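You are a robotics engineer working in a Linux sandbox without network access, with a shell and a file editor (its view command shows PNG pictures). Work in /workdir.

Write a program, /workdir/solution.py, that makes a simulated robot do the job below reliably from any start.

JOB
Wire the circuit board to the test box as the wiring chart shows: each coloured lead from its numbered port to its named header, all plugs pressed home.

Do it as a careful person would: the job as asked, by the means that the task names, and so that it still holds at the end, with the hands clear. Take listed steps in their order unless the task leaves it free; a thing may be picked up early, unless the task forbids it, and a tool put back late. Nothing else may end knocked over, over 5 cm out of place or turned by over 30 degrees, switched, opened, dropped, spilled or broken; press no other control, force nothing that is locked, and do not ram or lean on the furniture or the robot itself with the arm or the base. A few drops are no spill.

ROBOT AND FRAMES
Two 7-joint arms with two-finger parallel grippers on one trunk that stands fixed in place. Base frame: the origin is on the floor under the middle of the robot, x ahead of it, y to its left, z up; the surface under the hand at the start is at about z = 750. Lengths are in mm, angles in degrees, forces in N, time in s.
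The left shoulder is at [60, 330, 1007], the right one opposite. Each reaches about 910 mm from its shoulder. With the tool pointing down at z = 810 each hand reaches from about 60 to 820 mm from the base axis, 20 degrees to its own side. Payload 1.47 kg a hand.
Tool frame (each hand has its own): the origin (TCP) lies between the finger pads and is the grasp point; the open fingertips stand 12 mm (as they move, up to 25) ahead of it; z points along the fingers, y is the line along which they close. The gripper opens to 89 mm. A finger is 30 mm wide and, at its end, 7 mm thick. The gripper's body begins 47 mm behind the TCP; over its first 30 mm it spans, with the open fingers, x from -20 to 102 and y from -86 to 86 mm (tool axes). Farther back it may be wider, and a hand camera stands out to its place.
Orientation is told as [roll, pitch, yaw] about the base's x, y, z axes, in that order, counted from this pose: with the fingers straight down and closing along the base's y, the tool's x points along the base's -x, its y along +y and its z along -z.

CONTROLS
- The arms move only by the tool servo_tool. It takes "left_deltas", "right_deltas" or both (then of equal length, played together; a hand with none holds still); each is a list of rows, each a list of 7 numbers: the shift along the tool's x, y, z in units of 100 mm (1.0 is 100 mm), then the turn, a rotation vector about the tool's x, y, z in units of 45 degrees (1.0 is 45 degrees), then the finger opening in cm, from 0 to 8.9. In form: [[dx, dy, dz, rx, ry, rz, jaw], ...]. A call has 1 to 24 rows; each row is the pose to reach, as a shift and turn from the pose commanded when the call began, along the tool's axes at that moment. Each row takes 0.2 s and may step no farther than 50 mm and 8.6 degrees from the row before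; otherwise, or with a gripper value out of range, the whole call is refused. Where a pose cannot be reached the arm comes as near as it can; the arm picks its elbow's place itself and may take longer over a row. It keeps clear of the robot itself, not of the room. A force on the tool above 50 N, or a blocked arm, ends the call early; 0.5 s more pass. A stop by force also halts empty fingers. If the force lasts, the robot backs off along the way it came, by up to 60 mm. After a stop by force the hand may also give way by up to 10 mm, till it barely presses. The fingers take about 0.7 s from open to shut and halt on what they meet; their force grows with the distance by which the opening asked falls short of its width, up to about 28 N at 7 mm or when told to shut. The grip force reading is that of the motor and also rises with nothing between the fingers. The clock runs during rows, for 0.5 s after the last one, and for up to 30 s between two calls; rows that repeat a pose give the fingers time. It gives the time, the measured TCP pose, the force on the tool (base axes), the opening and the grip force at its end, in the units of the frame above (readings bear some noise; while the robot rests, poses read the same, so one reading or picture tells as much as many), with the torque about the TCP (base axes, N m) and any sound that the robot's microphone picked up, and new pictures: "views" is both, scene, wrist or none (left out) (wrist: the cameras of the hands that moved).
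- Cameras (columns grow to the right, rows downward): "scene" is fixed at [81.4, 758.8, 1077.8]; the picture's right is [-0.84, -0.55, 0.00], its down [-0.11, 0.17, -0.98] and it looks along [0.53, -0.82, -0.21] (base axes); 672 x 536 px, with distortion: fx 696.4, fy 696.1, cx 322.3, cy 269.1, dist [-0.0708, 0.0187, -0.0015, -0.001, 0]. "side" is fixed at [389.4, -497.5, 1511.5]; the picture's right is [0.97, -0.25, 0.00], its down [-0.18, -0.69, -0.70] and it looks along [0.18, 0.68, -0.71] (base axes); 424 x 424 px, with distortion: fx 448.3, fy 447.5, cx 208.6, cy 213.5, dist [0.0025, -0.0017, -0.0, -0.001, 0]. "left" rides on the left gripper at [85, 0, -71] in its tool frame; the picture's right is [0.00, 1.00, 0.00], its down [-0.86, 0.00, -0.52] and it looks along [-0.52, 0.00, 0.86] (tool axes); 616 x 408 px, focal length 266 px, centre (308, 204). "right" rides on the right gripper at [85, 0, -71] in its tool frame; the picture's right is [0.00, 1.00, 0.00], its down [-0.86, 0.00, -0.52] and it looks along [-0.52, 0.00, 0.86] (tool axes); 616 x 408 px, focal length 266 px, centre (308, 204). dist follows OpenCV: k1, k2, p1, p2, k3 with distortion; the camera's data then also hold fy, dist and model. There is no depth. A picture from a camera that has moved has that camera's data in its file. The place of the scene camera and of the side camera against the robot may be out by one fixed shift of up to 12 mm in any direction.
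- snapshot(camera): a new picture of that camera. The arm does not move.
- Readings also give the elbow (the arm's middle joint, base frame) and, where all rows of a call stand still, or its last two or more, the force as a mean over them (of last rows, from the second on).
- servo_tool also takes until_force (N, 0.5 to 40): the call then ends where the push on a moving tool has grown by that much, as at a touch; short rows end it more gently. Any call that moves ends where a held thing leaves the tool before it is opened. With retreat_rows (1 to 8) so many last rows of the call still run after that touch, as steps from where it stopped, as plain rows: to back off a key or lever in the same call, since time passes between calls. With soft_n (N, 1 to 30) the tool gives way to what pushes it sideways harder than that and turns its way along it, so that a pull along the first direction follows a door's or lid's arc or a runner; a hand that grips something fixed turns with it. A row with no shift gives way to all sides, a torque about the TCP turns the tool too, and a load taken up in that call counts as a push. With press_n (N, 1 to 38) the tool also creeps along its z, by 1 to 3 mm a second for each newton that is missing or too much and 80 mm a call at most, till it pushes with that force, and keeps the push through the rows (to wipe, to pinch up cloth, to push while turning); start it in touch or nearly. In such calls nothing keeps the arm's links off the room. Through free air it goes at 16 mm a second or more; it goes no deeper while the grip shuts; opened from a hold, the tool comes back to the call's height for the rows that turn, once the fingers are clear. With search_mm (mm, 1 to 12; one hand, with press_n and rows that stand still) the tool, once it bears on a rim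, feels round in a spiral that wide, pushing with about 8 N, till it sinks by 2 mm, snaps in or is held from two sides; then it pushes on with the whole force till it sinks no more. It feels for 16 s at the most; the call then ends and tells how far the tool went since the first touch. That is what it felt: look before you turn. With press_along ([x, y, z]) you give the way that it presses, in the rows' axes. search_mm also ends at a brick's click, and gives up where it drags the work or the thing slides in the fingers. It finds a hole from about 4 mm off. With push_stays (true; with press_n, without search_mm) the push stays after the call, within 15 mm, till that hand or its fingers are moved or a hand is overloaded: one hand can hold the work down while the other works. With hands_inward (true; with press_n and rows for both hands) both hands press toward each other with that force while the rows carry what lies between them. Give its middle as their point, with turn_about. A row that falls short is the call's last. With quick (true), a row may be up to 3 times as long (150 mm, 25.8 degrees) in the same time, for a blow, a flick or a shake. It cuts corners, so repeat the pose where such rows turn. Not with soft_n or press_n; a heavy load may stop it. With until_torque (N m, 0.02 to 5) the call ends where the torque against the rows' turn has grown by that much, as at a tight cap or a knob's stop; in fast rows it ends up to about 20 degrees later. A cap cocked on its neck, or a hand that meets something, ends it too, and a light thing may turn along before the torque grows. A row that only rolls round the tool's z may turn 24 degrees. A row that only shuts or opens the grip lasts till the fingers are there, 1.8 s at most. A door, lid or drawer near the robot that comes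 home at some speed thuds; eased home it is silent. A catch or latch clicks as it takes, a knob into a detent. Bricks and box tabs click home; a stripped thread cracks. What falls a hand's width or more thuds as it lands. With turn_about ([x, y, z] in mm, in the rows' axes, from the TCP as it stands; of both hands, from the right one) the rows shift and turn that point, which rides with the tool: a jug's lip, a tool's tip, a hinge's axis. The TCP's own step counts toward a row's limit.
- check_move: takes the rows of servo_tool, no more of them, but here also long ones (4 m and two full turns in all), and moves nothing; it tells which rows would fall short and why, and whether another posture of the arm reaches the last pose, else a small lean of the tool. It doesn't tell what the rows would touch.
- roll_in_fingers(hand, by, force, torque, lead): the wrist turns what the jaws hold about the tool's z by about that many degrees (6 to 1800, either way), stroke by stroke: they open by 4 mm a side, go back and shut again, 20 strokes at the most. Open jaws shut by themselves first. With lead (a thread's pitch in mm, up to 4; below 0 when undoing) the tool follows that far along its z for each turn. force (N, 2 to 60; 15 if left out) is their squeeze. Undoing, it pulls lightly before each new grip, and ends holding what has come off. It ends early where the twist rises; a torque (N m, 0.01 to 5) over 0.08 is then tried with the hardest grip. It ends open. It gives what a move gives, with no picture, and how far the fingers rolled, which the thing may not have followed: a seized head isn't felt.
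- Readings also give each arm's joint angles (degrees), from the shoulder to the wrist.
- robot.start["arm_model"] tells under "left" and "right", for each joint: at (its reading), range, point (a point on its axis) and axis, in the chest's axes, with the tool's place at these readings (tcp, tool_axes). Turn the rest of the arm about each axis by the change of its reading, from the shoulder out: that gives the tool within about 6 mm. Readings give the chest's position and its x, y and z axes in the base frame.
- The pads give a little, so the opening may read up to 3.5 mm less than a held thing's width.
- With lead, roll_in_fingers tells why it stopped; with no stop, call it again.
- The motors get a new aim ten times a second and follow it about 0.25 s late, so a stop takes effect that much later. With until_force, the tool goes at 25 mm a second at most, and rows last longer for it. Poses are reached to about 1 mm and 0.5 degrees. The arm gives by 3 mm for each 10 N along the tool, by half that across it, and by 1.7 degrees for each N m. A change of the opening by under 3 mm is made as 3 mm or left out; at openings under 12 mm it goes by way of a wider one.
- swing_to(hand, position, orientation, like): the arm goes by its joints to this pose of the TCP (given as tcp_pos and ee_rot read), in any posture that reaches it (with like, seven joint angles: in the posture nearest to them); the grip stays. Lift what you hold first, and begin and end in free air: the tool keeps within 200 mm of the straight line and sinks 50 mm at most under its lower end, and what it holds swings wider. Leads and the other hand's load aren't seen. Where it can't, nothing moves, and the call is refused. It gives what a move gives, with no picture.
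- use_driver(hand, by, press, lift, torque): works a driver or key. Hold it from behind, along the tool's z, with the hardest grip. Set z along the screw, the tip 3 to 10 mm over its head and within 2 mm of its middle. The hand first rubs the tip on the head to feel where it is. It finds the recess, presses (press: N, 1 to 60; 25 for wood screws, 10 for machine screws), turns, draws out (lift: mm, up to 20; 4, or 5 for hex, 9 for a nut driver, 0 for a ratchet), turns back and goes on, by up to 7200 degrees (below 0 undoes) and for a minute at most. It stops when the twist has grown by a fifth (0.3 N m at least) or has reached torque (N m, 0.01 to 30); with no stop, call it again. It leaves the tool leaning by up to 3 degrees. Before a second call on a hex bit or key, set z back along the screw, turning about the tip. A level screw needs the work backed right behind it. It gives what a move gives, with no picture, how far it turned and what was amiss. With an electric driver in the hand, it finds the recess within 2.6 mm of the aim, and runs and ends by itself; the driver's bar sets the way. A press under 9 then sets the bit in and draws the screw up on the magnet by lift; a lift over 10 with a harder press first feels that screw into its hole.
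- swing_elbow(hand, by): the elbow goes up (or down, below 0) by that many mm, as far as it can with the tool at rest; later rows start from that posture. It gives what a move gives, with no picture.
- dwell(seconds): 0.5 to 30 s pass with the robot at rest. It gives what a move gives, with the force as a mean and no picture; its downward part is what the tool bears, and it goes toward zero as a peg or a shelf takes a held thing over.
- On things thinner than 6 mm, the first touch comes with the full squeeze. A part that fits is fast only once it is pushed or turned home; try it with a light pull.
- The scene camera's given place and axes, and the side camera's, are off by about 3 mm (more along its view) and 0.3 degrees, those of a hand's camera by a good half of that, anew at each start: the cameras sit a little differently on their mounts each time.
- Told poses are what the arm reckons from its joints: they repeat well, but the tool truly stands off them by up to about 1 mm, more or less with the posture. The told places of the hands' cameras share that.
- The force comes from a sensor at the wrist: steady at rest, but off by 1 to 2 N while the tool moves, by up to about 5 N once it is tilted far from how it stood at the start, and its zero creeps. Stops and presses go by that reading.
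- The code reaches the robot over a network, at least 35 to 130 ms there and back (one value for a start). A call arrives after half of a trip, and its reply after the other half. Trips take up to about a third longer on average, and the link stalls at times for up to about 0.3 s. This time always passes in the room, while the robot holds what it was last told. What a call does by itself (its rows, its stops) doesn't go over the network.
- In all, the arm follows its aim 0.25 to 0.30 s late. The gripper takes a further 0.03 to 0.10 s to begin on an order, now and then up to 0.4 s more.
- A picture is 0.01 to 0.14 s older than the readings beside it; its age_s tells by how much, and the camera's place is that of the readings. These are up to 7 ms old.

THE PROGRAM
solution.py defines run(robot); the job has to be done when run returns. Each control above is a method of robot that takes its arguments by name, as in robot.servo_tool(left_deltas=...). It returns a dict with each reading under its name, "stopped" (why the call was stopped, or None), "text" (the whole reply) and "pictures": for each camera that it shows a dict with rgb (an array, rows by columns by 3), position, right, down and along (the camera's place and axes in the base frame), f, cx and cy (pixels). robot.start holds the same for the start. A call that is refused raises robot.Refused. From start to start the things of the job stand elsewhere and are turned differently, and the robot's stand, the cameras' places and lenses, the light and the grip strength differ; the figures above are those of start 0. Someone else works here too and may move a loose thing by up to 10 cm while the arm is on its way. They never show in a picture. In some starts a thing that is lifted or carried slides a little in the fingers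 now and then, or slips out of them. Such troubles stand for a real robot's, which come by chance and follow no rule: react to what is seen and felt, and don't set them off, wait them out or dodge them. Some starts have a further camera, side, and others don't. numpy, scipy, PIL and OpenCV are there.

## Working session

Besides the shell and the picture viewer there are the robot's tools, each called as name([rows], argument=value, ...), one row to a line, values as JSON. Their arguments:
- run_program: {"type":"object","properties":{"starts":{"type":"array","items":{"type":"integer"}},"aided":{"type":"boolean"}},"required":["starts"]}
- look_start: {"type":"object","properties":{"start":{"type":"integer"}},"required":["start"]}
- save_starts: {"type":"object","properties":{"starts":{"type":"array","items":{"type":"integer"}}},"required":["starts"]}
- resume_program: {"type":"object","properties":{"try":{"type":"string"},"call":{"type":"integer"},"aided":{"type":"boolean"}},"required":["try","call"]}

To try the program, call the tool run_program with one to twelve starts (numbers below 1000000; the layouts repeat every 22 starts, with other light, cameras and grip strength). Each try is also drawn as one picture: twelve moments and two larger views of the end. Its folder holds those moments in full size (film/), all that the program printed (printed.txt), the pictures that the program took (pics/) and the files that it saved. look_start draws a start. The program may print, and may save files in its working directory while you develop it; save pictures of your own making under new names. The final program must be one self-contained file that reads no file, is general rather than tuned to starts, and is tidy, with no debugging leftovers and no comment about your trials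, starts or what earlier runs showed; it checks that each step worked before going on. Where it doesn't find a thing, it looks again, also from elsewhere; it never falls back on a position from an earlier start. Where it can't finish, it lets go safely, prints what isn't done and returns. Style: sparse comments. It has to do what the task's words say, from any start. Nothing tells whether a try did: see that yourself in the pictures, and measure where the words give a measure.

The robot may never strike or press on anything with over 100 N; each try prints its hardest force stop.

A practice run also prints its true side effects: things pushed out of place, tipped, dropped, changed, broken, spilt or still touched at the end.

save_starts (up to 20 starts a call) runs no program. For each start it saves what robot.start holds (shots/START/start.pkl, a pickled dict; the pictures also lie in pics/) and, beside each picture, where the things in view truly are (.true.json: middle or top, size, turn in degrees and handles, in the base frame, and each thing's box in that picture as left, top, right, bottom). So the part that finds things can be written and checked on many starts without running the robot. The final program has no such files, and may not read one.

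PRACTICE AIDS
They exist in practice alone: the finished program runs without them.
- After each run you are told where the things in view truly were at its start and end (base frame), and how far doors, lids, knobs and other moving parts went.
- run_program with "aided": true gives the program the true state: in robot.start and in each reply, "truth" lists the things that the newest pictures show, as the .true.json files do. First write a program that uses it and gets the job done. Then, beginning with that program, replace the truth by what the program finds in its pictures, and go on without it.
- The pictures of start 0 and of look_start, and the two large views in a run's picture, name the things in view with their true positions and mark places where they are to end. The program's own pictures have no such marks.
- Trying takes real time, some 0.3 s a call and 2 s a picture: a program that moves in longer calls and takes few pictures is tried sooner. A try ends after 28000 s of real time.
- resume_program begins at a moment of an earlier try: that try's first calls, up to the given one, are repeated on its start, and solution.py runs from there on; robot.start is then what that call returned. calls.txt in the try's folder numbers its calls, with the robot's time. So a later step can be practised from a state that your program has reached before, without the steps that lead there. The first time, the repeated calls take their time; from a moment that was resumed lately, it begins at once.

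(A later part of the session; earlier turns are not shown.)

```bash
cd /workdir; cat runs/018_start64/log.txt | cut -c1-250 | tail -60; ls; wc -l src/*
```

```text
[0 t=0 r=0 c=2] q [ 15.7  74.9 -12.5  -4.6  11.9 109.3  17.1] [140.   69.3 225.3]
[2 t=1121 r=5 c=2] UNLOCK left [ 36.7  43.6 -36.2  59.8  23.2  82.9   6.7]
[2 t=1121 r=5 c=2] go fell short l [112.2 -34.2  17.9] [ 37.  44. -36.  60.  23.  83.   7.] r [-0.1 -0.2  0. ] [ 78.  17. -52. 112.  21.  38.  17.]
[5 t=1124 r=11 c=2] go None l [-0.8 -0.2 -0.1] [ 41. -26. -23. 162. -66.  13.  82.] r [-0.   0.  -1.1] [ 82. -19. -33. 153. -84.  34. 122.]
[6 t=1126 r=15 c=2] go None l [ 1.3  0.7 -0.4] [ 65. -43. -66. 148. -36.  29.  30.] r [ 0.5 -0.1 -0.2] [ 90. -37. -70. 143. -53.  27.  62.]
[7 t=1128 r=18 c=3] go None l [ 0.8 -0.1 -0.6] [ 153.  -46. -120.   72.  -33.   76.   28.] r [-0.5 -0.6  0.4] [ 168.  -52. -119.   66.  -45.   71.   43.]
[7 t=1128 r=18 c=3] shares [0.8 0.7 0.9 0.9 0.8 0.7 0.7 0.7]
[8 t=1131 r=24 c=4] go None l [-0.2 -0.3  2.1] [ 108.  -30. -113.   78.  -28.   90.   -8.] r [-1.3  1.   0.9] [ 120.  -34. -105.   78.  -33.   91.   10.]
[8 t=1131 r=24 c=4] untwist left [ 107.9  -30.3 -113.    77.6  -27.6   89.6   -8. ]
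[9 t=1135 r=27 c=4] untwist right [ 120.   -34.6 -105.5   77.7  -33.4   91.5   10.6]
[10 t=1138 r=32 c=5]    seated? FAN [-0.4  1.1  0.3] 3.14 0.83
[10 t=1138 r=32 c=5]    seated? POWER [2.7 0.4 1. ] 14.43 0.37
[10 t=1138 r=33 c=5]    seated? port 3 [ 0.5 -0.1 -0.5] 3.34 0.61
[10 t=1138 r=33 c=5]    seated? USB [-0.3 -0.2  0.1] 1.23 0.81
[10 t=1138 r=33 c=5]    seated? SERIAL [-0.4  0.1 -0.5] 0.98 0.78
[10 t=1138 r=33 c=5]    seated? CPU [ 1.4 -0.8  1.4] 6.94 0.94
[10 t=1138 r=33 c=6]    seated? PANEL [3.4 0.8 1.6] 15.91 0.83
[10 t=1138 r=34 c=6] survey [2, 2, 2, 2, 2, 2] 7 []
[10 t=1138 r=34 c=6] q [-24.6  17.   -0.5  78.9   0.3  84.1 -25.3] [  5.7 496.1 318. ]
[10 t=1138 r=34 c=6] 120 170 [120.  63. 170.]
[10 t=1138 r=34 c=6] 120 230 [120.  63. 230.]
[10 t=1138 r=34 c=6] 120 300 [107.   67.1 300. ]
[10 t=1138 r=34 c=6] 160 170 [156.3  64.1 170. ]
[10 t=1138 r=34 c=6] 160 230 [138.3  69.5 230. ]
[10 t=1138 r=34 c=6] 160 300 [109.1  78.2 300. ]
[10 t=1138 r=34 c=6] 200 170 [159.6  74.4 170. ]
[10 t=1138 r=34 c=6] 200 230 [141.3  79.5 230. ]
[10 t=1138 r=34 c=6] 200 300 [112.1  87.8 300. ]
[10 t=1138 r=34 c=6] end 198 MB
ba.pkl
build.py
dev.py
ed.py
hv.py
lg.py
lib.py
mont.py
mp.py
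old
pics
pv.py
runs
shots
sm.py
sol_dev_backup.py
solution.py
spy.py
src
src_ctx3
src_ctx4
src_ctx5
src_ctx7
start0
t1.py
t10.py
t11.py
t12.py
t13.py
t14.py
t15.py
t2.py
t20.py
t21.py
t22.py
t23.py
t24.py
t25.py
t26.py
t27.py
t28.py
t29.py
t3.py
t30.py
t31.py
t32.py
t33.py
t34.py
t35.py
t36.py
t37.py
t38.py
t39.py
t4.py
t40.py
t41.py
t5.py
t6.py
t7.py
t8.py
t9.py
v
why.py
x1.py
x2.py
x3.py
x4.py
x5.py
x6.py
xr.py
   180 src/a_core.py
   212 src/b_calib.py
   217 src/c_rig.py
   167 src/d_colour.py
   530 src/e_scene.py
   634 src/f_plan.py
   590 src/g_act.py
  2530 total
```

```bash
cd /workdir; cat build.py; cat x4.py; cat src/a_core.py src/b_calib.py
```

```text
import glob,sys,re
def source(extra=(),final=False):
    s='\n\n'.join(open(f).read().rstrip('\n')+'\n' for f in sorted(glob.glob('/workdir/src/*.py'))+list(extra))
    if final: return ''.join(l for l in s.splitlines(True) if not l.rstrip().endswith('# dev'))
    return s+'\n\n'+open('/workdir/spy.py').read()
if __name__=='__main__':
    a=sys.argv[1:]
    open('/workdir/solution.py','w').write(source([x for x in a if x!='final'],'final' in a))
MAX_STEPS=42
"""Wire the board to the test box: find each loose plug, pick it, hand it over if it lies flat, press it home."""
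import contextlib
import copy
import functools
import itertools
import math
from dataclasses import dataclass

import cv2
import numpy as np
from scipy import ndimage
from scipy.sparse import csgraph, csr_matrix
from scipy.spatial import cKDTree
from scipy.spatial.transform import Rotation

cv2.setNumThreads(1)

HANDS = ('left', 'right')
OTHER = {'left': 'right', 'right': 'left'}
SIDE = {'left': 1, 'right': -1}
EX, EY, UP = np.eye(3)
DOWN_POSE = np.diag([-1.0, 1.0, -1.0])
CAM_POS = np.array([85.0, 0.0, -71.0])
CAM_AXES = np.array([[0, -0.8562, -0.5167], [1, 0, 0], [0, -0.5167, 0.8562]])
TABLE_Z = 750.0

# The wiring chart: port 1 to 6, in this order.
CHART = (('blue', 'FAN'), ('red', 'POWER'), ('green', 'USB'),
         ('white', 'SERIAL'), ('yellow', 'CPU'), ('orange', 'PANEL'))
COLOURS = tuple(colour for colour, _ in CHART)
WHITE = COLOURS.index('white')
WIDTH = (16.0, 24.0, 16.0, 16.0, 24.0, 16.0)

# A plug's own axes: x through its thickness, y along its width, z towards the nose; origin mid-body.
THICK, BODY, NOSE, RELIEF, CORD = 12.0, 11.0, 8.0, 7.0, 1.6

# The fixture's own frame: origin on the table under the board's middle, x towards the test box.
HEADERS = {'FAN': (12, 78, 0), 'POWER': (57, -45, 1), 'USB': (-56, -5, 1),
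           'SERIAL': (-56, 55, 1), 'CPU': (57, 40, 1), 'PANEL': (-33, -75, 0)}
TABLE_EDGE, CHART_FOOT, CHART_LEAN = -142.0, 226.0, 0.45
# Where a lead's second plug waits on the open table, its cord running straight out from the header.
WAITING = {'SERIAL': (10, 285), 'FAN': (70, 285), 'CPU': (135, 275),
           'USB': (-5, -270), 'PANEL': (60, -285), 'POWER': (130, -285)}
LANES = np.array([[*WAITING[name], 6.0] for _, name in CHART])


@dataclass(eq=False)
class Socket:
    name: str
    colour: int
    mouth: np.ndarray
    wide: np.ndarray
    is_port: bool

    def box(self):
        half = np.where(self.wide[:2] > 0, WIDTH[self.colour] / 2 - 0.7, 5.3)
        return [*(self.mouth[:2] - half), self.mouth[2] - 11, *(self.mouth[:2] + half), self.mouth[2]]


PORTS = [Socket(f'port {c + 1}', c, np.array([164.0, 105 - 42 * c, 56]), EY, True) for c in range(6)]
PINS = [Socket(name, c, np.array([*HEADERS[name][:2], 26.6]), np.eye(3)[HEADERS[name][2]], False)
        for c, (_, name) in enumerate(CHART)]
SOCKETS = PORTS + PINS


def fixture_parts():
    parts = [('plate', [-100, -185, 0, 200, 185, 8]), ('board', [-75, -95, 14, 75, 95, 15.6]),
             ('box', [111.5, -134, 8, 190.5, 134, 45.5]), ('sink', [-26, -35, 15.6, 20, 11, 33]),
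             ('label', [-71, -70, 15.6, -56, -35, 15.7])]
    parts += [('port' if s.is_port else 'header', s.box()) for s in SOCKETS]
    for x, y in itertools.product((-48, -12, 28, 64, 104, 140), (155, -155)):
        half = 13.8 if x < 0 else 9.8
        parts.append(('holder', [x - 7.8, y - half, 8, x + 7.8, y + half, 21]))
    parts += [('can', [-26.3, 25.7, 15.6, -1.7, 32.3, 27]), ('can', [-12.3, -59.3, 15.6, 21.3, -52.7, 27])]
    return [kind for kind, _ in parts], np.array([box for _, box in parts], float).reshape(-1, 2, 3)


PART_KINDS, PART_BOXES = fixture_parts()
CORNERS = np.array(list(itertools.product((0, 1), repeat=3)))


def unit(v):
    v = np.asarray(v, float)
    return v / (np.linalg.norm(v, axis=-1, keepdims=True) + 1e-12)


def norm(v):
    return np.linalg.norm(v, axis=-1)


def spin(rotvec):
    return Rotation.from_rotvec(rotvec).as_matrix()


def turn(axis, degrees):
    return spin(unit(axis) * math.radians(degrees))


def rotvec(R):
    return Rotation.from_matrix(R).as_rotvec()


def between(a, b):
    return np.degrees(np.arccos(np.clip((unit(a) * unit(b)).sum(-1), -1, 1)))


def swing(a, b):
    """The least rotation that takes direction a to direction b."""
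    return spin(unit(np.cross(a, b)) * np.radians(between(a, b))[..., None])


def frame(y, z):
    z = unit(z)
    x = unit(np.cross(y, z))
    return np.stack(np.broadcast_arrays(x, np.cross(z, x), z), -1)


def skew(v):
    return np.cross(np.eye(3), np.asarray(v, float)[..., None, :])


def chain(a, b):
    """Pose b, given in the frame of pose a, in the frame that a is given in."""
    return a[0] + (a[1] @ b[0][..., None])[..., 0], a[1] @ b[1]


def inverse(pose):
    back = np.swapaxes(pose[1], -1, -2)
    return -(back @ pose[0][..., None])[..., 0], back


def carried(points, pose):
    return points @ np.swapaxes(pose[1], -1, -2) + pose[0][..., None, :]


def shifted(pose, offset):
    return pose[0] + pose[1] @ np.asarray(offset, float), pose[1]


def ramp(value):
    return np.clip(value, 0, 1)


def corners(box):
    return np.take_along_axis(np.asarray(box, float), CORNERS, 0)


def tool_pose(yaw, pitch=0.0):
    return turn(UP, yaw) @ turn(EY, pitch) @ DOWN_POSE


def fingertip(opening):
    return math.sqrt(55 ** 2 - (opening / 2 - 8.935) ** 2) - 30.04


def gripper_boxes(opening):
    """Pads, backings, knuckles and links of both fingers, then body, cable box, camera, bracket and wrist."""
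    tip, w = fingertip(opening), opening / 2
    finger = [(15, w, w + 7, tip - 38, tip), (8, w + 7, w + 13, tip - 45, tip - 10),
              (12, w + 1, w + 22, tip - 58, tip - 38), (12, 12, max(58, w + 42), -62, tip - 58)]
    boxes = [[-x, min(s * y0, s * y1), z0, x, max(s * y0, s * y1), z1]
             for x, y0, y1, z0, z1 in finger for s in (1, -1)]
    boxes += [[-30, -50, -150, 30, 50, -47], [-55, -17, -125, -30, 17, -80], [70, -16, -100, 106, 16, -60],
              [30, -8, -125, 75, 8, -85], [-45, -45, -260, 45, 45, -150]]
    return np.array(boxes, float).reshape(-1, 2, 3)


def box_distance(points, boxes):
    """Signed distance from each point to each box (last axis)."""
    gap = np.abs(points[..., None, :] - boxes.mean(1)) - (boxes[:, 1] - boxes[:, 0]) / 2
    return norm(np.maximum(gap, 0)) + np.minimum(gap.max(-1), 0)


def sample(image, uv):
    shape = uv.shape[:-1]
    flat = uv.reshape(-1, 2).astype(np.float32)
    count = len(flat)
    flat = np.concatenate([flat, np.zeros((1024 - count % 1024, 2), np.float32)]).reshape(-1, 1024, 2)
    out = cv2.remap(image, flat, None, cv2.INTER_LINEAR, borderMode=cv2.BORDER_REPLICATE)
    return out.reshape(-1, *image.shape[2:])[:count].reshape(*shape, *image.shape[2:])
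class View:
    """A hand camera's picture; pos and axes are in the fixture's frame once it is registered."""

    def __init__(self, picture, hand, reading):
        self.hand = hand
        self.rgb = np.asarray(picture['rgb'])
        self.f = float(picture['f'])
        self.centre = np.array([picture['cx'], picture['cy']]) - 0.5
        self.told_pos = np.array(picture['position'], float)
        self.told_axes = spin(rotvec(np.stack([picture[k] for k in ('right', 'down', 'along')], 1)))
        self.pos, self.axes = self.told_pos, self.told_axes
        self.reading = {k: v for k, v in reading.items() if k.startswith(HANDS)}
        self.grippers, self.limbs = {}, []
        self.labels, self.evidence = None, {}

    @property
    def tool(self):
        return self.grippers[self.hand][:2]

    def project(self, points):
        local = (points - self.pos) @ self.axes
        return local[..., :2] / np.maximum(local[..., 2:], 1.0) * self.f + self.centre

    def depth_of(self, points):
        return (points - self.pos) @ self.axes[:, 2]

    def robot_mask(self):
        mask = np.zeros(self.rgb.shape[:2], np.uint8)
        solids = [corners(box + [[-1.5], [1.5]]) @ R.T + p
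                  for hand, (p, R, opening) in self.grippers.items()
                  for box in gripper_boxes(opening)[:9 if hand == self.hand else None]]
        for solid in solids + self.limbs:
            depth = self.depth_of(solid) - 12
            i, j = np.nonzero((depth[:, None] > 0) & (depth < 0))
            cuts = solid[i] + (solid[j] - solid[i]) * (depth[i] / (depth[i] - depth[j]))[:, None]
            ahead = np.concatenate([solid[depth > 0], cuts])
            if len(ahead) > 2:
                cv2.fillConvexPoly(mask, cv2.convexHull(self.project(ahead).round().astype(np.int32)), 1)
        return mask


def edge_samples():
    """Points on the edges of the fixture's dark and bright parts, each with its two faces' normals."""
    rows = []
    for kind, box in zip(PART_KINDS, PART_BOXES):
        if kind not in ('board', 'port', 'holder', 'header'):
            continue
        middle, half = box.mean(0), (box[1] - box[0]) / 2
        for axis, s1, s2 in itertools.product(range(3), (1, -1), (1, -1)):
            along, n1, n2 = np.roll(np.eye(3), -axis, 0) * [[1], [s1], [s2]]
            if kind == 'header' and (n1 + n2)[2] <= 0:
                continue
            count = max(2, int(half[axis] / (4 if kind == 'board' else 2)))
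            for t in np.linspace(-1, 1, count + 2)[1:-1]:
                rows.append([middle + half * (along * t + n1 + n2), along, n1, n2,
                             [1 if kind == 'header' else -1] * 3])
    return np.array(rows).transpose(1, 0, 2)


FIXTURE_EDGES = edge_samples()


def outline(view, points, along, n1, n2):
    """Which edge points lie on their part's outline, their pixels, and the outward normals there."""
    to_camera = view.pos - points
    seen = ((to_camera * n1).sum(-1) > 0) != ((to_camera * n2).sum(-1) > 0)
    uv = view.project(points)
    normal = unit((view.project(points + along * 0.2) - uv)[..., ::-1] * [1, -1])
    normal *= np.sign(((view.project(points + (n1 + n2) * 0.2) - uv) * normal).sum(-1, keepdims=True))
    return seen & (view.depth_of(points) > 20), uv, normal


def pixel_gradient(view, points, normal):
    """How far a pixel moves along the normal when its point moves (per mm, in the fixture's axes)."""
    local = (points - view.pos) @ view.axes
    slope = -(normal * local[..., :2]).sum(-1, keepdims=True) / local[..., 2:]
    return (np.concatenate([normal, slope], -1) * view.f / local[..., 2:]) @ view.axes.T


def fixture_guesses(views):
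    """Match the dark board and the white box from above; gives likely (x, y, yaw) in the base frame."""
    cell = 4.0
    xs, ys = np.arange(0, 1050, cell), np.arange(-800, 800, cell)
    layers = []
    for z in (15.0, 45.0):
        grid = np.stack(np.broadcast_arrays(xs[:, None], ys, TABLE_Z + z), -1)
        total, weight = np.zeros((2, *grid.shape[:2]), np.float32)
        for view in views:
            grey = cv2.GaussianBlur(view.rgb.min(2).astype(np.float32), (0, 0), 1)
            free = np.pad(1.0 - view.robot_mask()[1:-1, 1:-1], 1).astype(np.float32)
            uv = view.project(grid)
            ok = sample(free, uv) * (view.depth_of(grid) > 50)
            total += ok * np.clip(sample(grey, uv) / np.median(grey[free > 0]) - 1, -0.5, 0.3)
            weight += ok
        layers.append(total / np.maximum(weight, 1))
    reach = np.arange(-54, 55) * cell
    guesses = []
    for yaw in np.radians(np.arange(-90, 91, 3)):
        x = reach[:, None] * math.cos(yaw) + reach * math.sin(yaw)
        y = reach * math.cos(yaw) - reach[:, None] * math.sin(yaw)
        score = 1
        for layer, box, sign in zip(layers, PART_BOXES[1:3], (-1, 1)):
            inset = np.minimum.reduce([x - box[0, 0], box[1, 0] - x, y - box[0, 1], box[1, 1] - y])
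            inner, ring = (inset > 0) & (inset < 20), (inset <= 0) & (inset > -16)
            kernel = sign * (inner / inner.sum() - ring / ring.sum())
            score = score * np.maximum(cv2.filter2D(layer, -1, kernel.astype(np.float32)), 0)
        i, j = np.unravel_index(score.argmax(), score.shape)
        guesses.append((-score[i, j], xs[i], ys[j], yaw))
    return [guess[1:] for guess in sorted(guesses)[:10]]


def calibrate(views):
    """The calibration that fits these pictures best, or None where they don't show the fixture."""
    for view in views:
        Calibration().place(view)
    best, best_share = None, 0.55
    for guess in fixture_guesses(views):
        trial = Calibration()
        trial.state[12:] = guess[0], guess[1], TABLE_Z, guess[2]
        shares = sorted(trial.register(view, (8, 6, 4, 3, 2, 1.5)) for view in views)
        share = np.mean(shares[-2:])
        if share > best_share:
            best, best_share = trial, share
    return best


class Calibration:
    """Kalman filter over the fixture's place and both hand cameras' mounts, fed by the fixture's edges."""
    ARM_NOISE = np.array([0.5] * 3 + [0.002] * 3) ** 2

    def __init__(self):
        self.state = np.zeros(16)
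        self.cov = np.diag(np.array(([2, 2, 3] + [0.004] * 3) * 2 + [8, 8, 0.3, 0.04]) ** 2)

    def axes(self):
        return spin(UP * self.state[15])

    def to_fixture(self, p, R=np.eye(3)):
        F = self.axes()
        return (p - self.state[12:15]) @ F, F.T @ R

    def to_base(self, p, R=np.eye(3)):
        F = self.axes()
        return p @ F.T + self.state[12:15], F @ R

    def mount(self, hand):
        return self.state[6 * HANDS.index(hand):][:6]

    def place(self, view):
        mount = self.mount(view.hand)
        view.pos, view.axes = self.to_fixture(view.told_pos + view.told_axes @ mount[:3],
                                              view.told_axes @ spin(mount[3:]))
        for hand in HANDS:
            view.grippers[hand] = (*self.to_fixture(*told_pose(view.reading, hand)),
                                   view.reading[hand + '_gripper_width'])
        p, R, _ = view.grippers[OTHER[view.hand]]
        elbow = self.to_fixture(np.array(view.reading[OTHER[view.hand] + '_elbow']))[0]
        cube = (CORNERS - 0.5) * 110
        view.limbs = [np.concatenate([cube + p - R[:, 2] * 250, cube + elbow])]

    def register(self, view, ranges=(3, 2, 1.5)):
        """Set the view's pose from the edges that it shows; gives the share of edges that fit."""
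        self.place(view)
        pos, axes = view.pos, view.axes
        A = np.zeros((6, 16))
        first = 6 * HANDS.index(view.hand)
        A[:3, first:first + 3] = A[3:, first + 3:first + 6] = axes
        A[:3, 12:15] = -self.axes().T
        A[:, 15] = -np.r_[np.cross(UP, pos), UP]
        prior = A @ self.cov @ A.T + np.diag(self.ARM_NOISE)
        stiff = np.linalg.inv(prior)
        rgb = view.rgb.astype(np.float32)
        grey = rgb.mean(2)
        bad = ((rgb.max(2) - rgb.min(2) > 70) | (view.robot_mask() > 0)).astype(np.uint8)
        bad[[0, -1]] = bad[:, [0, -1]] = 1
        bad = cv2.dilate(bad, np.ones((5, 5), np.uint8))
        delta, share, info = np.zeros(6), 0.0, stiff
        for reach in ranges:
            seen, uv, normal = outline(view, *FIXTURE_EDGES[:4])
            seen &= sample(bad, uv) == 0
            if seen.sum() < 12:
                self.place(view)
                return 0.0
            points, sign, uv, normal = FIXTURE_EDGES[0][seen], FIXTURE_EDGES[4][seen, :1], uv[seen], normal[seen]
            steps = np.arange(-reach - 0.75, reach + 0.76, 0.25)
            profile = sample(grey, uv[:, None] + normal[:, None] * steps[:, None]) * sign
            slope = profile[:, :-6] - profile[:, 6:]
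            peak = slope.argmax(1)
            ok = (slope.max(1) > 15) & (peak > 0) & (peak < slope.shape[1] - 1)
            gradient = pixel_gradient(view, points, normal)[ok]
            J = -np.concatenate([gradient, np.cross(points[ok] - view.pos, gradient)], 1)
            miss = steps[peak[ok] + 3] + J @ delta
            for _ in range(4):
                weight = 1 / (1 + ((miss - J @ delta) / (reach / 3.5)) ** 2) / 0.9 ** 2
                info = J.T @ (J * weight[:, None]) + stiff
                delta = np.linalg.solve(info, J.T @ (weight * miss))
            view.pos, view.axes = pos + delta[:3], spin(delta[3:]) @ axes
            share = (np.abs(miss - J @ delta) < 0.7).sum() / seen.sum()
        if share < 0.3:
            self.place(view)
            return share
        p, R, opening = view.grippers[view.hand]
        view.grippers[view.hand] = (*chain((view.pos, view.axes), chain(inverse((pos, axes)), (p, R))), opening)
        gain = self.cov @ A.T @ stiff
        self.state += gain @ delta
        self.cov -= gain @ (prior - np.linalg.inv(info)) @ gain.T
        return share


def told_pose(reading, hand):
    R = Rotation.from_euler('xyz', reading[hand + '_ee_rot'], degrees=True).as_matrix() @ DOWN_POSE
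    return np.array(reading[hand + '_tcp_pos'], float), R
```

```bash
cd /workdir; cat src/c_rig.py src/d_colour.py
```

```text
HAND_SPHERES = np.array([[0, 0, 0, 28], [0, 0, -60, 55], [0, 0, -115, 55], [0, 0, -170, 52], [88, 0, -82, 32]])


class Arm:
    """Batched kinematics of one arm in the base frame."""

    def __init__(self, model, chest):
        self.at = np.radians(model['at'])
        self.low, self.high = np.radians(model['range']).T
        self.points = np.array(model['point']) + chest
        self.joints = unit(model['axis'])
        self.tcp = np.array(model['tcp']) + chest
        self.tool = spin(rotvec(np.array(model['tool_axes']).T))
        self.cross = skew(self.joints)

    def forward(self, q):
        R, shift = np.tile(np.eye(3), (len(q), 1, 1)), np.zeros((len(q), 3))
        points, axes = np.empty((2, len(q), 7, 3))
        for j, K in enumerate(self.cross):
            points[:, j], axes[:, j] = R @ self.points[j] + shift, R @ self.joints[j]
            d = (q[:, j] - self.at[j])[:, None, None]
            R = R @ (np.eye(3) + np.sin(d) * K + (1 - np.cos(d)) * (K @ K))
            shift = points[:, j] - R @ self.points[j]
        return R @ self.tcp + shift, R @ self.tool, points, axes

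    def solve(self, q, p, R, rounds=14):
        """Joint angles near q for these poses, the last joint left unbounded, and how far they miss (mm)."""
        p, R = np.reshape(p, (-1, 3)), np.reshape(R, (-1, 3, 3))
        q = np.broadcast_to(q, (len(p), 7)).copy()
        for _ in range(rounds):
            tcp, tool, points, axes = self.forward(q)
            error = np.concatenate([(p - tcp) / 300, rotvec(R @ tool.transpose(0, 2, 1))], 1)
            J = np.concatenate([np.cross(axes, tcp[:, None] - points) / 300, axes], 2)
            step = (J @ np.linalg.solve(J.transpose(0, 2, 1) @ J + 2e-3 * np.eye(6), error[..., None]))[..., 0]
            q += step / np.maximum(1, np.abs(step).max(1, keepdims=True) / 0.5)
            q[:, :6] = np.clip(q[:, :6], self.low[:6], self.high[:6])
        return q, norm(error) * 300


def wrap(angle):
    return (angle + np.pi) % (2 * np.pi) - np.pi


class Rig:
    """The robot, spoken to in the fixture's frame."""

    def __init__(self, robot):
        self.robot = robot
        self.reading = robot.start
        chest = np.array(robot.start['chest position'])
        self.arms = {hand: Arm(robot.start['arm_model'][hand], chest) for hand in HANDS}
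        self.jaw = {hand: self.opening(hand) for hand in HANDS}
        self.calibration = Calibration()

    def pose(self, hand):
        return self.calibration.to_fixture(*told_pose(self.reading, hand))

    def opening(self, hand):
        return self.reading[hand + '_gripper_width']

    def force(self, hand):
        return np.array(self.reading[hand + '_ft_force']) @ self.calibration.axes()

    def angles(self, hand):
        return np.radians(self.reading[hand + '_joint angles'])

    def heard(self, *sounds):
        lines = [line for line in self.reading['text'].splitlines() if line.startswith('heard')]
        return any(sound in line for line in lines for sound in sounds)

    def natural(self, hand, p, R):
        """Joint angles for base-frame poses with the elbow up, and how far they miss."""
        arm, R = self.arms[hand], np.reshape(R, (-1, 3, 3))
        wrist = np.reshape(p, (-1, 3)) - R[:, :, 2] * 200 - arm.points[0]
        seed = np.tile(np.radians([0, 25, 0, 100, 0, 55, 0]), (len(R), 1))
        seed[:, 0] = np.arctan2(wrist[:, 1], wrist[:, 0]) * arm.joints[0, 2]
        tool = arm.forward(seed)[1]
        twist = np.einsum('hi,hij->hj', (swing(R[:, :, 2], tool[:, :, 2]) @ R)[:, :, 0], tool)
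        seed[:, 6] = np.arctan2(twist[:, 1], twist[:, 0]) * np.sign(arm.joints[6] @ arm.tool[:, 2])
        q, miss = arm.solve(seed, p, R)
        q[:, 6] = wrap(q[:, 6])
        return q, miss

    def reach_cost(self, hand, p, R):
        """Zero for comfortable poses, infinite for those out of reach."""
        arm = self.arms[hand]
        q, miss = self.natural(hand, *self.calibration.to_base(p, R))
        room = np.degrees(np.minimum(q - arm.low, arm.high - q))
        joints = arm.forward(q)[2] - arm.points[0]
        stretch = norm(joints[:, 5])
        cost = np.maximum(0, 1 - room.min(1) / 35) * 4 + np.maximum(0, stretch - 600) / 10
        cost += ramp((25 - np.degrees(q[:, 5])) / 25) * 3 + ramp((130 - joints[:, 3, 2]) / 60) * 3
        return np.where((miss < 1) & (room.min(1) > 12) & (stretch < 640) & (q[:, 5] > 0), cost, np.inf)

    def within_reach(self, hand, pose, most=634):
        """The pose, drawn towards the shoulder until the elbow stays bent."""
        arm, (p, R) = self.arms[hand], self.calibration.to_base(*pose)
        for _ in range(4):
            q, miss = self.natural(hand, p, R)
            inward = arm.points[0] - arm.forward(q)[2][0, 5]
            if norm(inward) > most:
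                p = p + unit(inward * [1, 1, 0]) * min(norm(inward) + miss[0] - most + 2, 30)
        return self.calibration.to_fixture(p, R)

    def spheres(self, hand, path):
        """Per pose, the middles of spheres that cover the hand and forearm."""
        p, R = map(np.array, zip(*path))
        arm = self.arms[hand]
        joints = self.calibration.to_fixture(arm.forward(self.natural(hand, *self.calibration.to_base(p, R))[0])[2])[0]
        forearm = np.linspace(joints[:, 5], joints[:, 3], 5, axis=1)
        return np.concatenate([carried(HAND_SPHERES[:, :3], (p, R)), forearm], 1)

    def in_turn(self, paths):
        """The same paths, one of them put off for as long as it takes to keep the arms apart."""
        paths = {hand: [self.pose(hand)] + path for hand, path in paths.items()}
        left, right = (self.spheres(hand, paths[hand]) for hand in HANDS)
        radii = np.r_[HAND_SPHERES[:, 3], [60] * 5]
        gaps = (norm(left[:, None, :, None] - right[:, None]) - radii - radii[:, None]).min((2, 3))
        wanted = min(30, gaps[0, 0], gaps[-1, -1]) - 3

        def rating(wait):
            rows = np.arange(sum(gaps.shape))
            gap = gaps[np.clip(rows - max(wait, 0), 0, len(left) - 1), np.clip(rows + min(wait, 0), 0, len(right) - 1)]
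            return max(wanted - gap.min(), 0), abs(wait)

        wait = min(range(-len(left), len(right) + 1), key=rating)
        if wait or rating(wait)[0]: log('in turn', wait, rating(0)[0], rating(wait)[0])  # dev
        return {hand: path[:1] * max(wait * SIDE[hand], 0) + path[1:] for hand, path in paths.items()}

    def is_twisted(self, hand):
        """Whether an arm that reaches well forward has wound its shoulder or wrist round."""
        q = np.degrees(self.angles(hand))
        return q[1] < 0 or q[5] < 0 or np.abs(q[[0, 2, 4]]).max() > 100

    def swing_to(self, hand, pose, like=None):
        """Go to this pose by the joints, into the posture nearest to like or else the arm's plain one."""
        p, R = self.calibration.to_base(*pose)
        like = self.natural(hand, p, R)[0][0] if like is None else like
        angles = Rotation.from_matrix(R @ DOWN_POSE).as_euler('xyz', degrees=True)
        with contextlib.suppress(self.robot.Refused):
            self.reading = self.robot.swing_to(hand=hand, position=p.tolist(), orientation=angles.tolist(),
                                               like=np.degrees(like).tolist())

    def unlock(self, hand):
        """Bend an elbow that has passed its straight position; tells whether it had."""
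        like = self.angles(hand)
        if like[3] > 0.2:
            return False
        like[3] = 1.0
        self.swing_to(hand, self.within_reach(hand, self.pose(hand), 615), like)
        log('UNLOCK', hand, np.degrees(self.angles(hand)))  # dev
        return True

    def route(self, hand, stops, step=45.0, degrees=8.0):
        """Rows through the stops, rolling the way that the last joint allows."""
        p0, R0 = self.pose(hand)
        arm, q, path = self.arms[hand], self.angles(hand), []
        for p1, R1 in stops:
            lean = rotvec(swing(R0[:, 2], R1[:, 2]))
            short = rotvec((spin(lean) @ R0).T @ R1)[2]
            for roll in (short, short - math.copysign(2 * np.pi, short)):
                count = math.ceil(max(norm(p1 - p0) / step, np.degrees(np.hypot(norm(lean), roll)) / degrees, 1))
                leg = [(p0 + (p1 - p0) * t, spin(lean * t) @ R0 @ spin(UP * roll * t))
                       for t in np.linspace(0, 1, count + 1)[1:]]
                end = q
                for pose in leg[::-4][::-1]:
                    end = arm.solve(end, *self.calibration.to_base(*pose), rounds=4)[0][0]
                if abs(end[6]) < np.pi + 0.1:
                    break
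            path += leg
            p0, R0, q = p1, R1, end
        return path

    def rows(self, hand, path):
        p0, R0 = self.pose(hand)
        return [[*map(float, np.r_[(p - p0) @ R0 / 100, np.degrees(rotvec(R0.T @ R)) / 45]),
                 float(min(self.jaw[hand], 89) / 10)] for p, R in path]

    def play(self, paths, hold=0, look=False, **options):
        """Run the hands' paths together; gives why the arms stopped early, or None."""
        count = max(map(len, paths.values())) + hold
        paths = {hand: path + path[-1:] * (count - len(path)) for hand, path in paths.items()}
        for first in range(0, count, 24):
            deltas = {hand + '_deltas': self.rows(hand, path[first:first + 24]) for hand, path in paths.items()}
            if look and first + 24 >= count:
                options['views'] = 'wrist'
            self.reading = self.robot.servo_tool(**deltas, **options)
            stopped = self.reading['stopped']
            if any([self.unlock(hand) for hand in paths]) or stopped:
                return stopped or 'fell short'
            if first + 24 < count and any(norm(self.pose(hand)[0] - path[first + 23][0]) > 4
                                          for hand, path in paths.items()):
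                return 'fell short'
        return None

    def move(self, hand, *stops, jaw=None, step=45.0, degrees=8.0, **options):
        if jaw is not None:
            self.jaw[hand] = jaw
        return self.play({hand: self.route(hand, stops or [self.pose(hand)], step, degrees)}, **options)

    def bear(self, hand, R, force):
        """Shift the yielding arm's aim so that the force on the tool comes near the given one."""
        p = self.pose(hand)[0]
        stiff = unit(self.calibration.to_fixture(self.arms[hand].points[0])[0] - p)
        excess = self.force(hand) - force
        step = 0.68 * excess - 0.42 * stiff * (stiff @ excess)
        return self.move(hand, (p + step / max(1, norm(step) / 14), R), step=5, hold=1,
                         until_force=float(min(norm(excess) + 10, 40)))

    def view(self, hand):
        if hand not in self.reading['pictures']:
            return View(self.robot.snapshot(camera=hand)['pictures'][hand], hand, self.reading)
        return View(self.reading['pictures'][hand], hand, self.reading)


def camera_at(position, R):
    return np.array(position, float) - R @ CAM_POS, R
GROUNDS = ('none', 'table', 'chart', *dict.fromkeys(PART_KINDS))
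NOTHING, UNSURE, HIDDEN = 6, 7, 8


def pixel_rays(view):
    rows, cols = view.rgb.shape[:2]
    u, v = np.meshgrid((np.arange(cols) - view.centre[0]) / view.f, (np.arange(rows) - view.centre[1]) / view.f)
    return np.stack([u, v, np.ones_like(u)], -1).astype(np.float32) @ view.axes.T.astype(np.float32)


def draw_box(view, rays, depth, box, pose=(np.zeros(3), np.eye(3))):
    """Put a box into a depth picture; gives the part of the picture that it may touch and where it shows there."""
    uv = view.project(carried(corners(box), pose))
    (u0, v0), (u1, v1) = np.clip([uv.min(0), uv.max(0) + 2], 0, depth.shape[::-1]).astype(int)
    window = np.s_[v0:v1, u0:u1]
    slabs = np.float32(box - (view.pos - pose[0]) @ pose[1])[:, None, None] / (rays[window] @ np.float32(pose[1]) + 1e-9)
    near, far = slabs.min(0).max(-1), slabs.max(0).min(-1)
    hit = (near < far) & (near > 0) & (near < depth[window])
    depth[window][hit] = near[hit]
    return window, hit


def render_fixture(view):
    """Per pixel: the depth of the bare fixture, and which of GROUNDS is there."""
    rays = pixel_rays(view) + np.float32(1e-9)
    depth = np.where(rays[..., 2] < 0, -view.pos[2] / rays[..., 2], 1e4).astype(np.float32)
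    x, y = (view.pos[k] + rays[..., k] * depth for k in (0, 1))
    ground = ((x > TABLE_EDGE + 2) & (x < 300) & (y > -380) & (y < 420)).astype(np.uint8)
    depth[ground == 0] = 1e4
    face = np.array([1, 0, -CHART_LEAN])
    reach = (CHART_FOOT - view.pos @ face) / (rays @ face)
    y, z = (view.pos[k] + rays[..., k] * reach for k in (1, 2))
    hit = (reach > 0) & (z > 0) & (np.abs(y) < 250)
    ground[hit], depth[hit] = GROUNDS.index('chart'), reach[hit]
    for kind, box in zip(PART_KINDS, PART_BOXES):
        window, hit = draw_box(view, rays, depth, box)
        ground[window][hit] = GROUNDS.index(kind)
    return depth, ground


def balance(view):
    """Brightness relative to the bench, and chroma (red against green, yellow against blue) relative to its grey."""
    rgb = view.rgb.astype(np.float32) + 4
    bench = rgb[np.isin(view.ground, (GROUNDS.index('table'), GROUNDS.index('plate'))) & ~view.hidden][::7]
    bench = bench if len(bench) > 200 else rgb[~view.hidden][::7]
    tint = bench / bench.mean(1, keepdims=True)
    grey = np.median(tint, 0)
    for limit in (0.06, 0.03):
        off = norm(tint - grey)
        grey = np.median(tint[off <= max(limit, np.percentile(off, 20))], 0)
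    rgb /= grey * np.median(bench.mean(1))
    light = rgb @ np.float32([0.3, 0.59, 0.11])
    soft = cv2.GaussianBlur(rgb, (0, 0), 0.6)
    chroma = soft @ np.float32([[0.87, 0.5], [-0.87, 0.5], [0, -1]])
    return light, chroma / (cv2.GaussianBlur(light, (0, 0), 1.2)[..., None] + 0.25)


HUES = np.radians([-110, 32, 164, 58, 77, 56])
VIVID = np.array([0.6, 0.76, 0.42, 0.045, 0.6, 0.64])


def grow(mask, pixels):
    disc = cv2.getStructuringElement(cv2.MORPH_ELLIPSE, (2 * pixels + 1,) * 2)
    return cv2.dilate(mask.astype(np.uint8), disc) > 0


def classify(view):
    """Give each pixel a lead's colour, NOTHING, UNSURE or HIDDEN, and the share of it that this colour covers."""
    if view.labels is not None:
        return
    view.depth, view.ground = render_fixture(view)
    view.hidden = view.robot_mask() > 0
    view.light, chroma = balance(view)
    on = {kind: view.ground == k for k, kind in enumerate(GROUNDS)}
    strength = norm(chroma)
    hue = np.arctan2(chroma[..., 1], chroma[..., 0])
    off = np.abs(wrap(hue[..., None] - HUES.astype(np.float32)))
    off[..., WHITE] = np.inf
    nearest = off.argmin(-1)
    cover = strength / VIVID[nearest]
    dark_blue = (nearest == 0) & (on['board'] | on['none'] | on['chart'])
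    cover[dark_blue] = cover[dark_blue] * 1.15 - 0.15
    coloured = (cover > 0.27) & (view.light > 0.2)
    count, patches = cv2.connectedComponents(grow(coloured, 1).astype(np.uint8))
    on_bench = np.bincount(patches[~grow(on['none'], 5)], minlength=count)[patches] > 0
    labels = np.where(coloured, np.where(on_bench & (off.min(-1) < 0.4), nearest, UNSURE), NOTHING).astype(np.uint8)

    warmth = chroma @ np.float32([math.cos(HUES[WHITE]), math.sin(HUES[WHITE])])
    plain = (on['table'] | on['plate']) & (strength < 0.02) & ~view.hidden
    blur = [cv2.GaussianBlur(cv2.resize(x.astype(np.float32), None, fx=0.25, fy=0.25, interpolation=cv2.INTER_AREA),
                             (0, 0), 2) for x in (view.light * plain, plain)]
    around = cv2.resize((blur[0] + 0.01) / (blur[1] + 0.01), view.light.shape[::-1])
    brighter = view.light / around - 1
    white = np.where(on['table'] | on['plate'],
                     np.minimum(warmth / VIVID[WHITE] + np.clip(brighter, 0, 0.4) * 1.6, (brighter + 0.4) * 4),
                     np.minimum(warmth / VIVID[WHITE] + 0.15, (view.light - 0.55) * 2.5))
    burnt = view.rgb.max(2) > 247
    white[burnt] = np.maximum(white[burnt], np.where(on['board'][burnt], 0.5, 0.9))
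    halo = grow(coloured, 2) | grow(strength > 0.3, 3)
    pale = grow(on['box'] | on['header'] | on['chart'] | on['can'] | on['label'], 2) | on['none']
    pale &= ~cv2.erode((on['port'] | on['holder']).astype(np.uint8), np.ones((3, 3))).astype(bool)
    is_white = ~coloured & (white > 0.42)
    labels[is_white] = np.where((pale | halo)[is_white], UNSURE, WHITE)
    cover = np.where(coloured, cover, white)
    labels[view.hidden] = HIDDEN
    labels[[0, -1]] = labels[:, [0, -1]] = HIDDEN
    view.labels, view.cover = labels, np.clip(cover, 0, 1).astype(np.float16)
    view.pale = (pale & (view.light > 0.6)) | (halo & ~coloured & (view.light > 0.8))
    view.bare = ~coloured


def hangs_on(views):
    """Whether one colour shows close up beside the fingers in all these views of one hand."""
    found = []
    for view in views:
        classify(view)
        p, R, opening = view.grippers[view.hand]
        pads = np.zeros(view.labels.shape, np.uint8)
        for box in gripper_boxes(opening)[:2]:
            cv2.fillConvexPoly(pads, cv2.convexHull(view.project(carried(corners(box), (p, R))).astype(np.int32)), 1)
        beside = grow(pads, 16)
        found.append([(beside & ~grow(view.labels != colour, 2)).sum() for colour in range(6)])
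    return len(views) >= 3 and np.min(found, 0).max() > 42


def evidence(view, colour):
    """Per pixel +1 where this colour shows, -1 where it doesn't, 0 where it may be hidden."""
    own = view.labels == colour
    value = np.where(own, np.clip(view.cover * 3.0 - 1.5, -1, 1), -0.15).astype(np.float32)
    if colour == WHITE:
        value[view.labels == NOTHING] = -1
        value[view.pale & ~own] = 0
    else:
        value[view.bare] = -1
        value[view.labels == WHITE] = -0.5
    value[view.labels == HIDDEN] = 0
    return value


def lying_layers(view, colour):
    """Evidence, brightness, depth, bareness, the picture, and where edges may be taken."""
    if colour not in view.evidence:
        view.evidence[colour] = evidence(view, colour).astype(np.float16)
    clear = np.isin(view.labels, (colour, NOTHING, UNSURE, WHITE))
    return view.evidence[colour], view.light, view.depth, view.bare & ~view.hidden, view.rgb, clear


def held_layers(holder, view, colour):
    """The same for a plug in the shade of the fingers, which hide it only where they stand before it."""
    p, R, opening = view.grippers[holder]
    rays, depth = pixel_rays(view), view.depth.copy()
    for box in gripper_boxes(opening)[:8]:
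        draw_box(view, rays, depth, box + [[-0.5, -0.1, -0.5], [0.5, 0.1, 0.5]], (p, R))
    fingers = depth < view.depth
    hidden = view.hidden & ~grow(fingers, 6)
    light, chroma = balance(view)
    vivid = norm(chroma) * (light + 0.25) / (light + 0.08)
    matches = np.abs(wrap(np.arctan2(chroma[..., 1], chroma[..., 0]) - HUES[colour])) < (0.25 if colour % 4 == 1 else 0.4)
    bare = vivid < 0.36
    if colour == WHITE:
        value = np.clip((light - 0.36) * 6, -1, np.where(grow(~fingers, 2), 0.1, 1)) - ramp((vivid - 0.14) * 12) * 2
        value = np.where(bare, np.maximum(value, -1), -0.15)
    else:
        value = np.where(matches, np.clip(vivid / VIVID[colour] * 2.5 - 1.3, -1, 1), np.where(bare, -1, -0.15))
    rims = grow(fingers, 1) & grow(~fingers, 1)
    clear = (bare | matches) & ~rims & ~hidden
    return value * ~hidden, light, depth + 3 * ~fingers - 2.5, bare & ~hidden, view.rgb, clear
```

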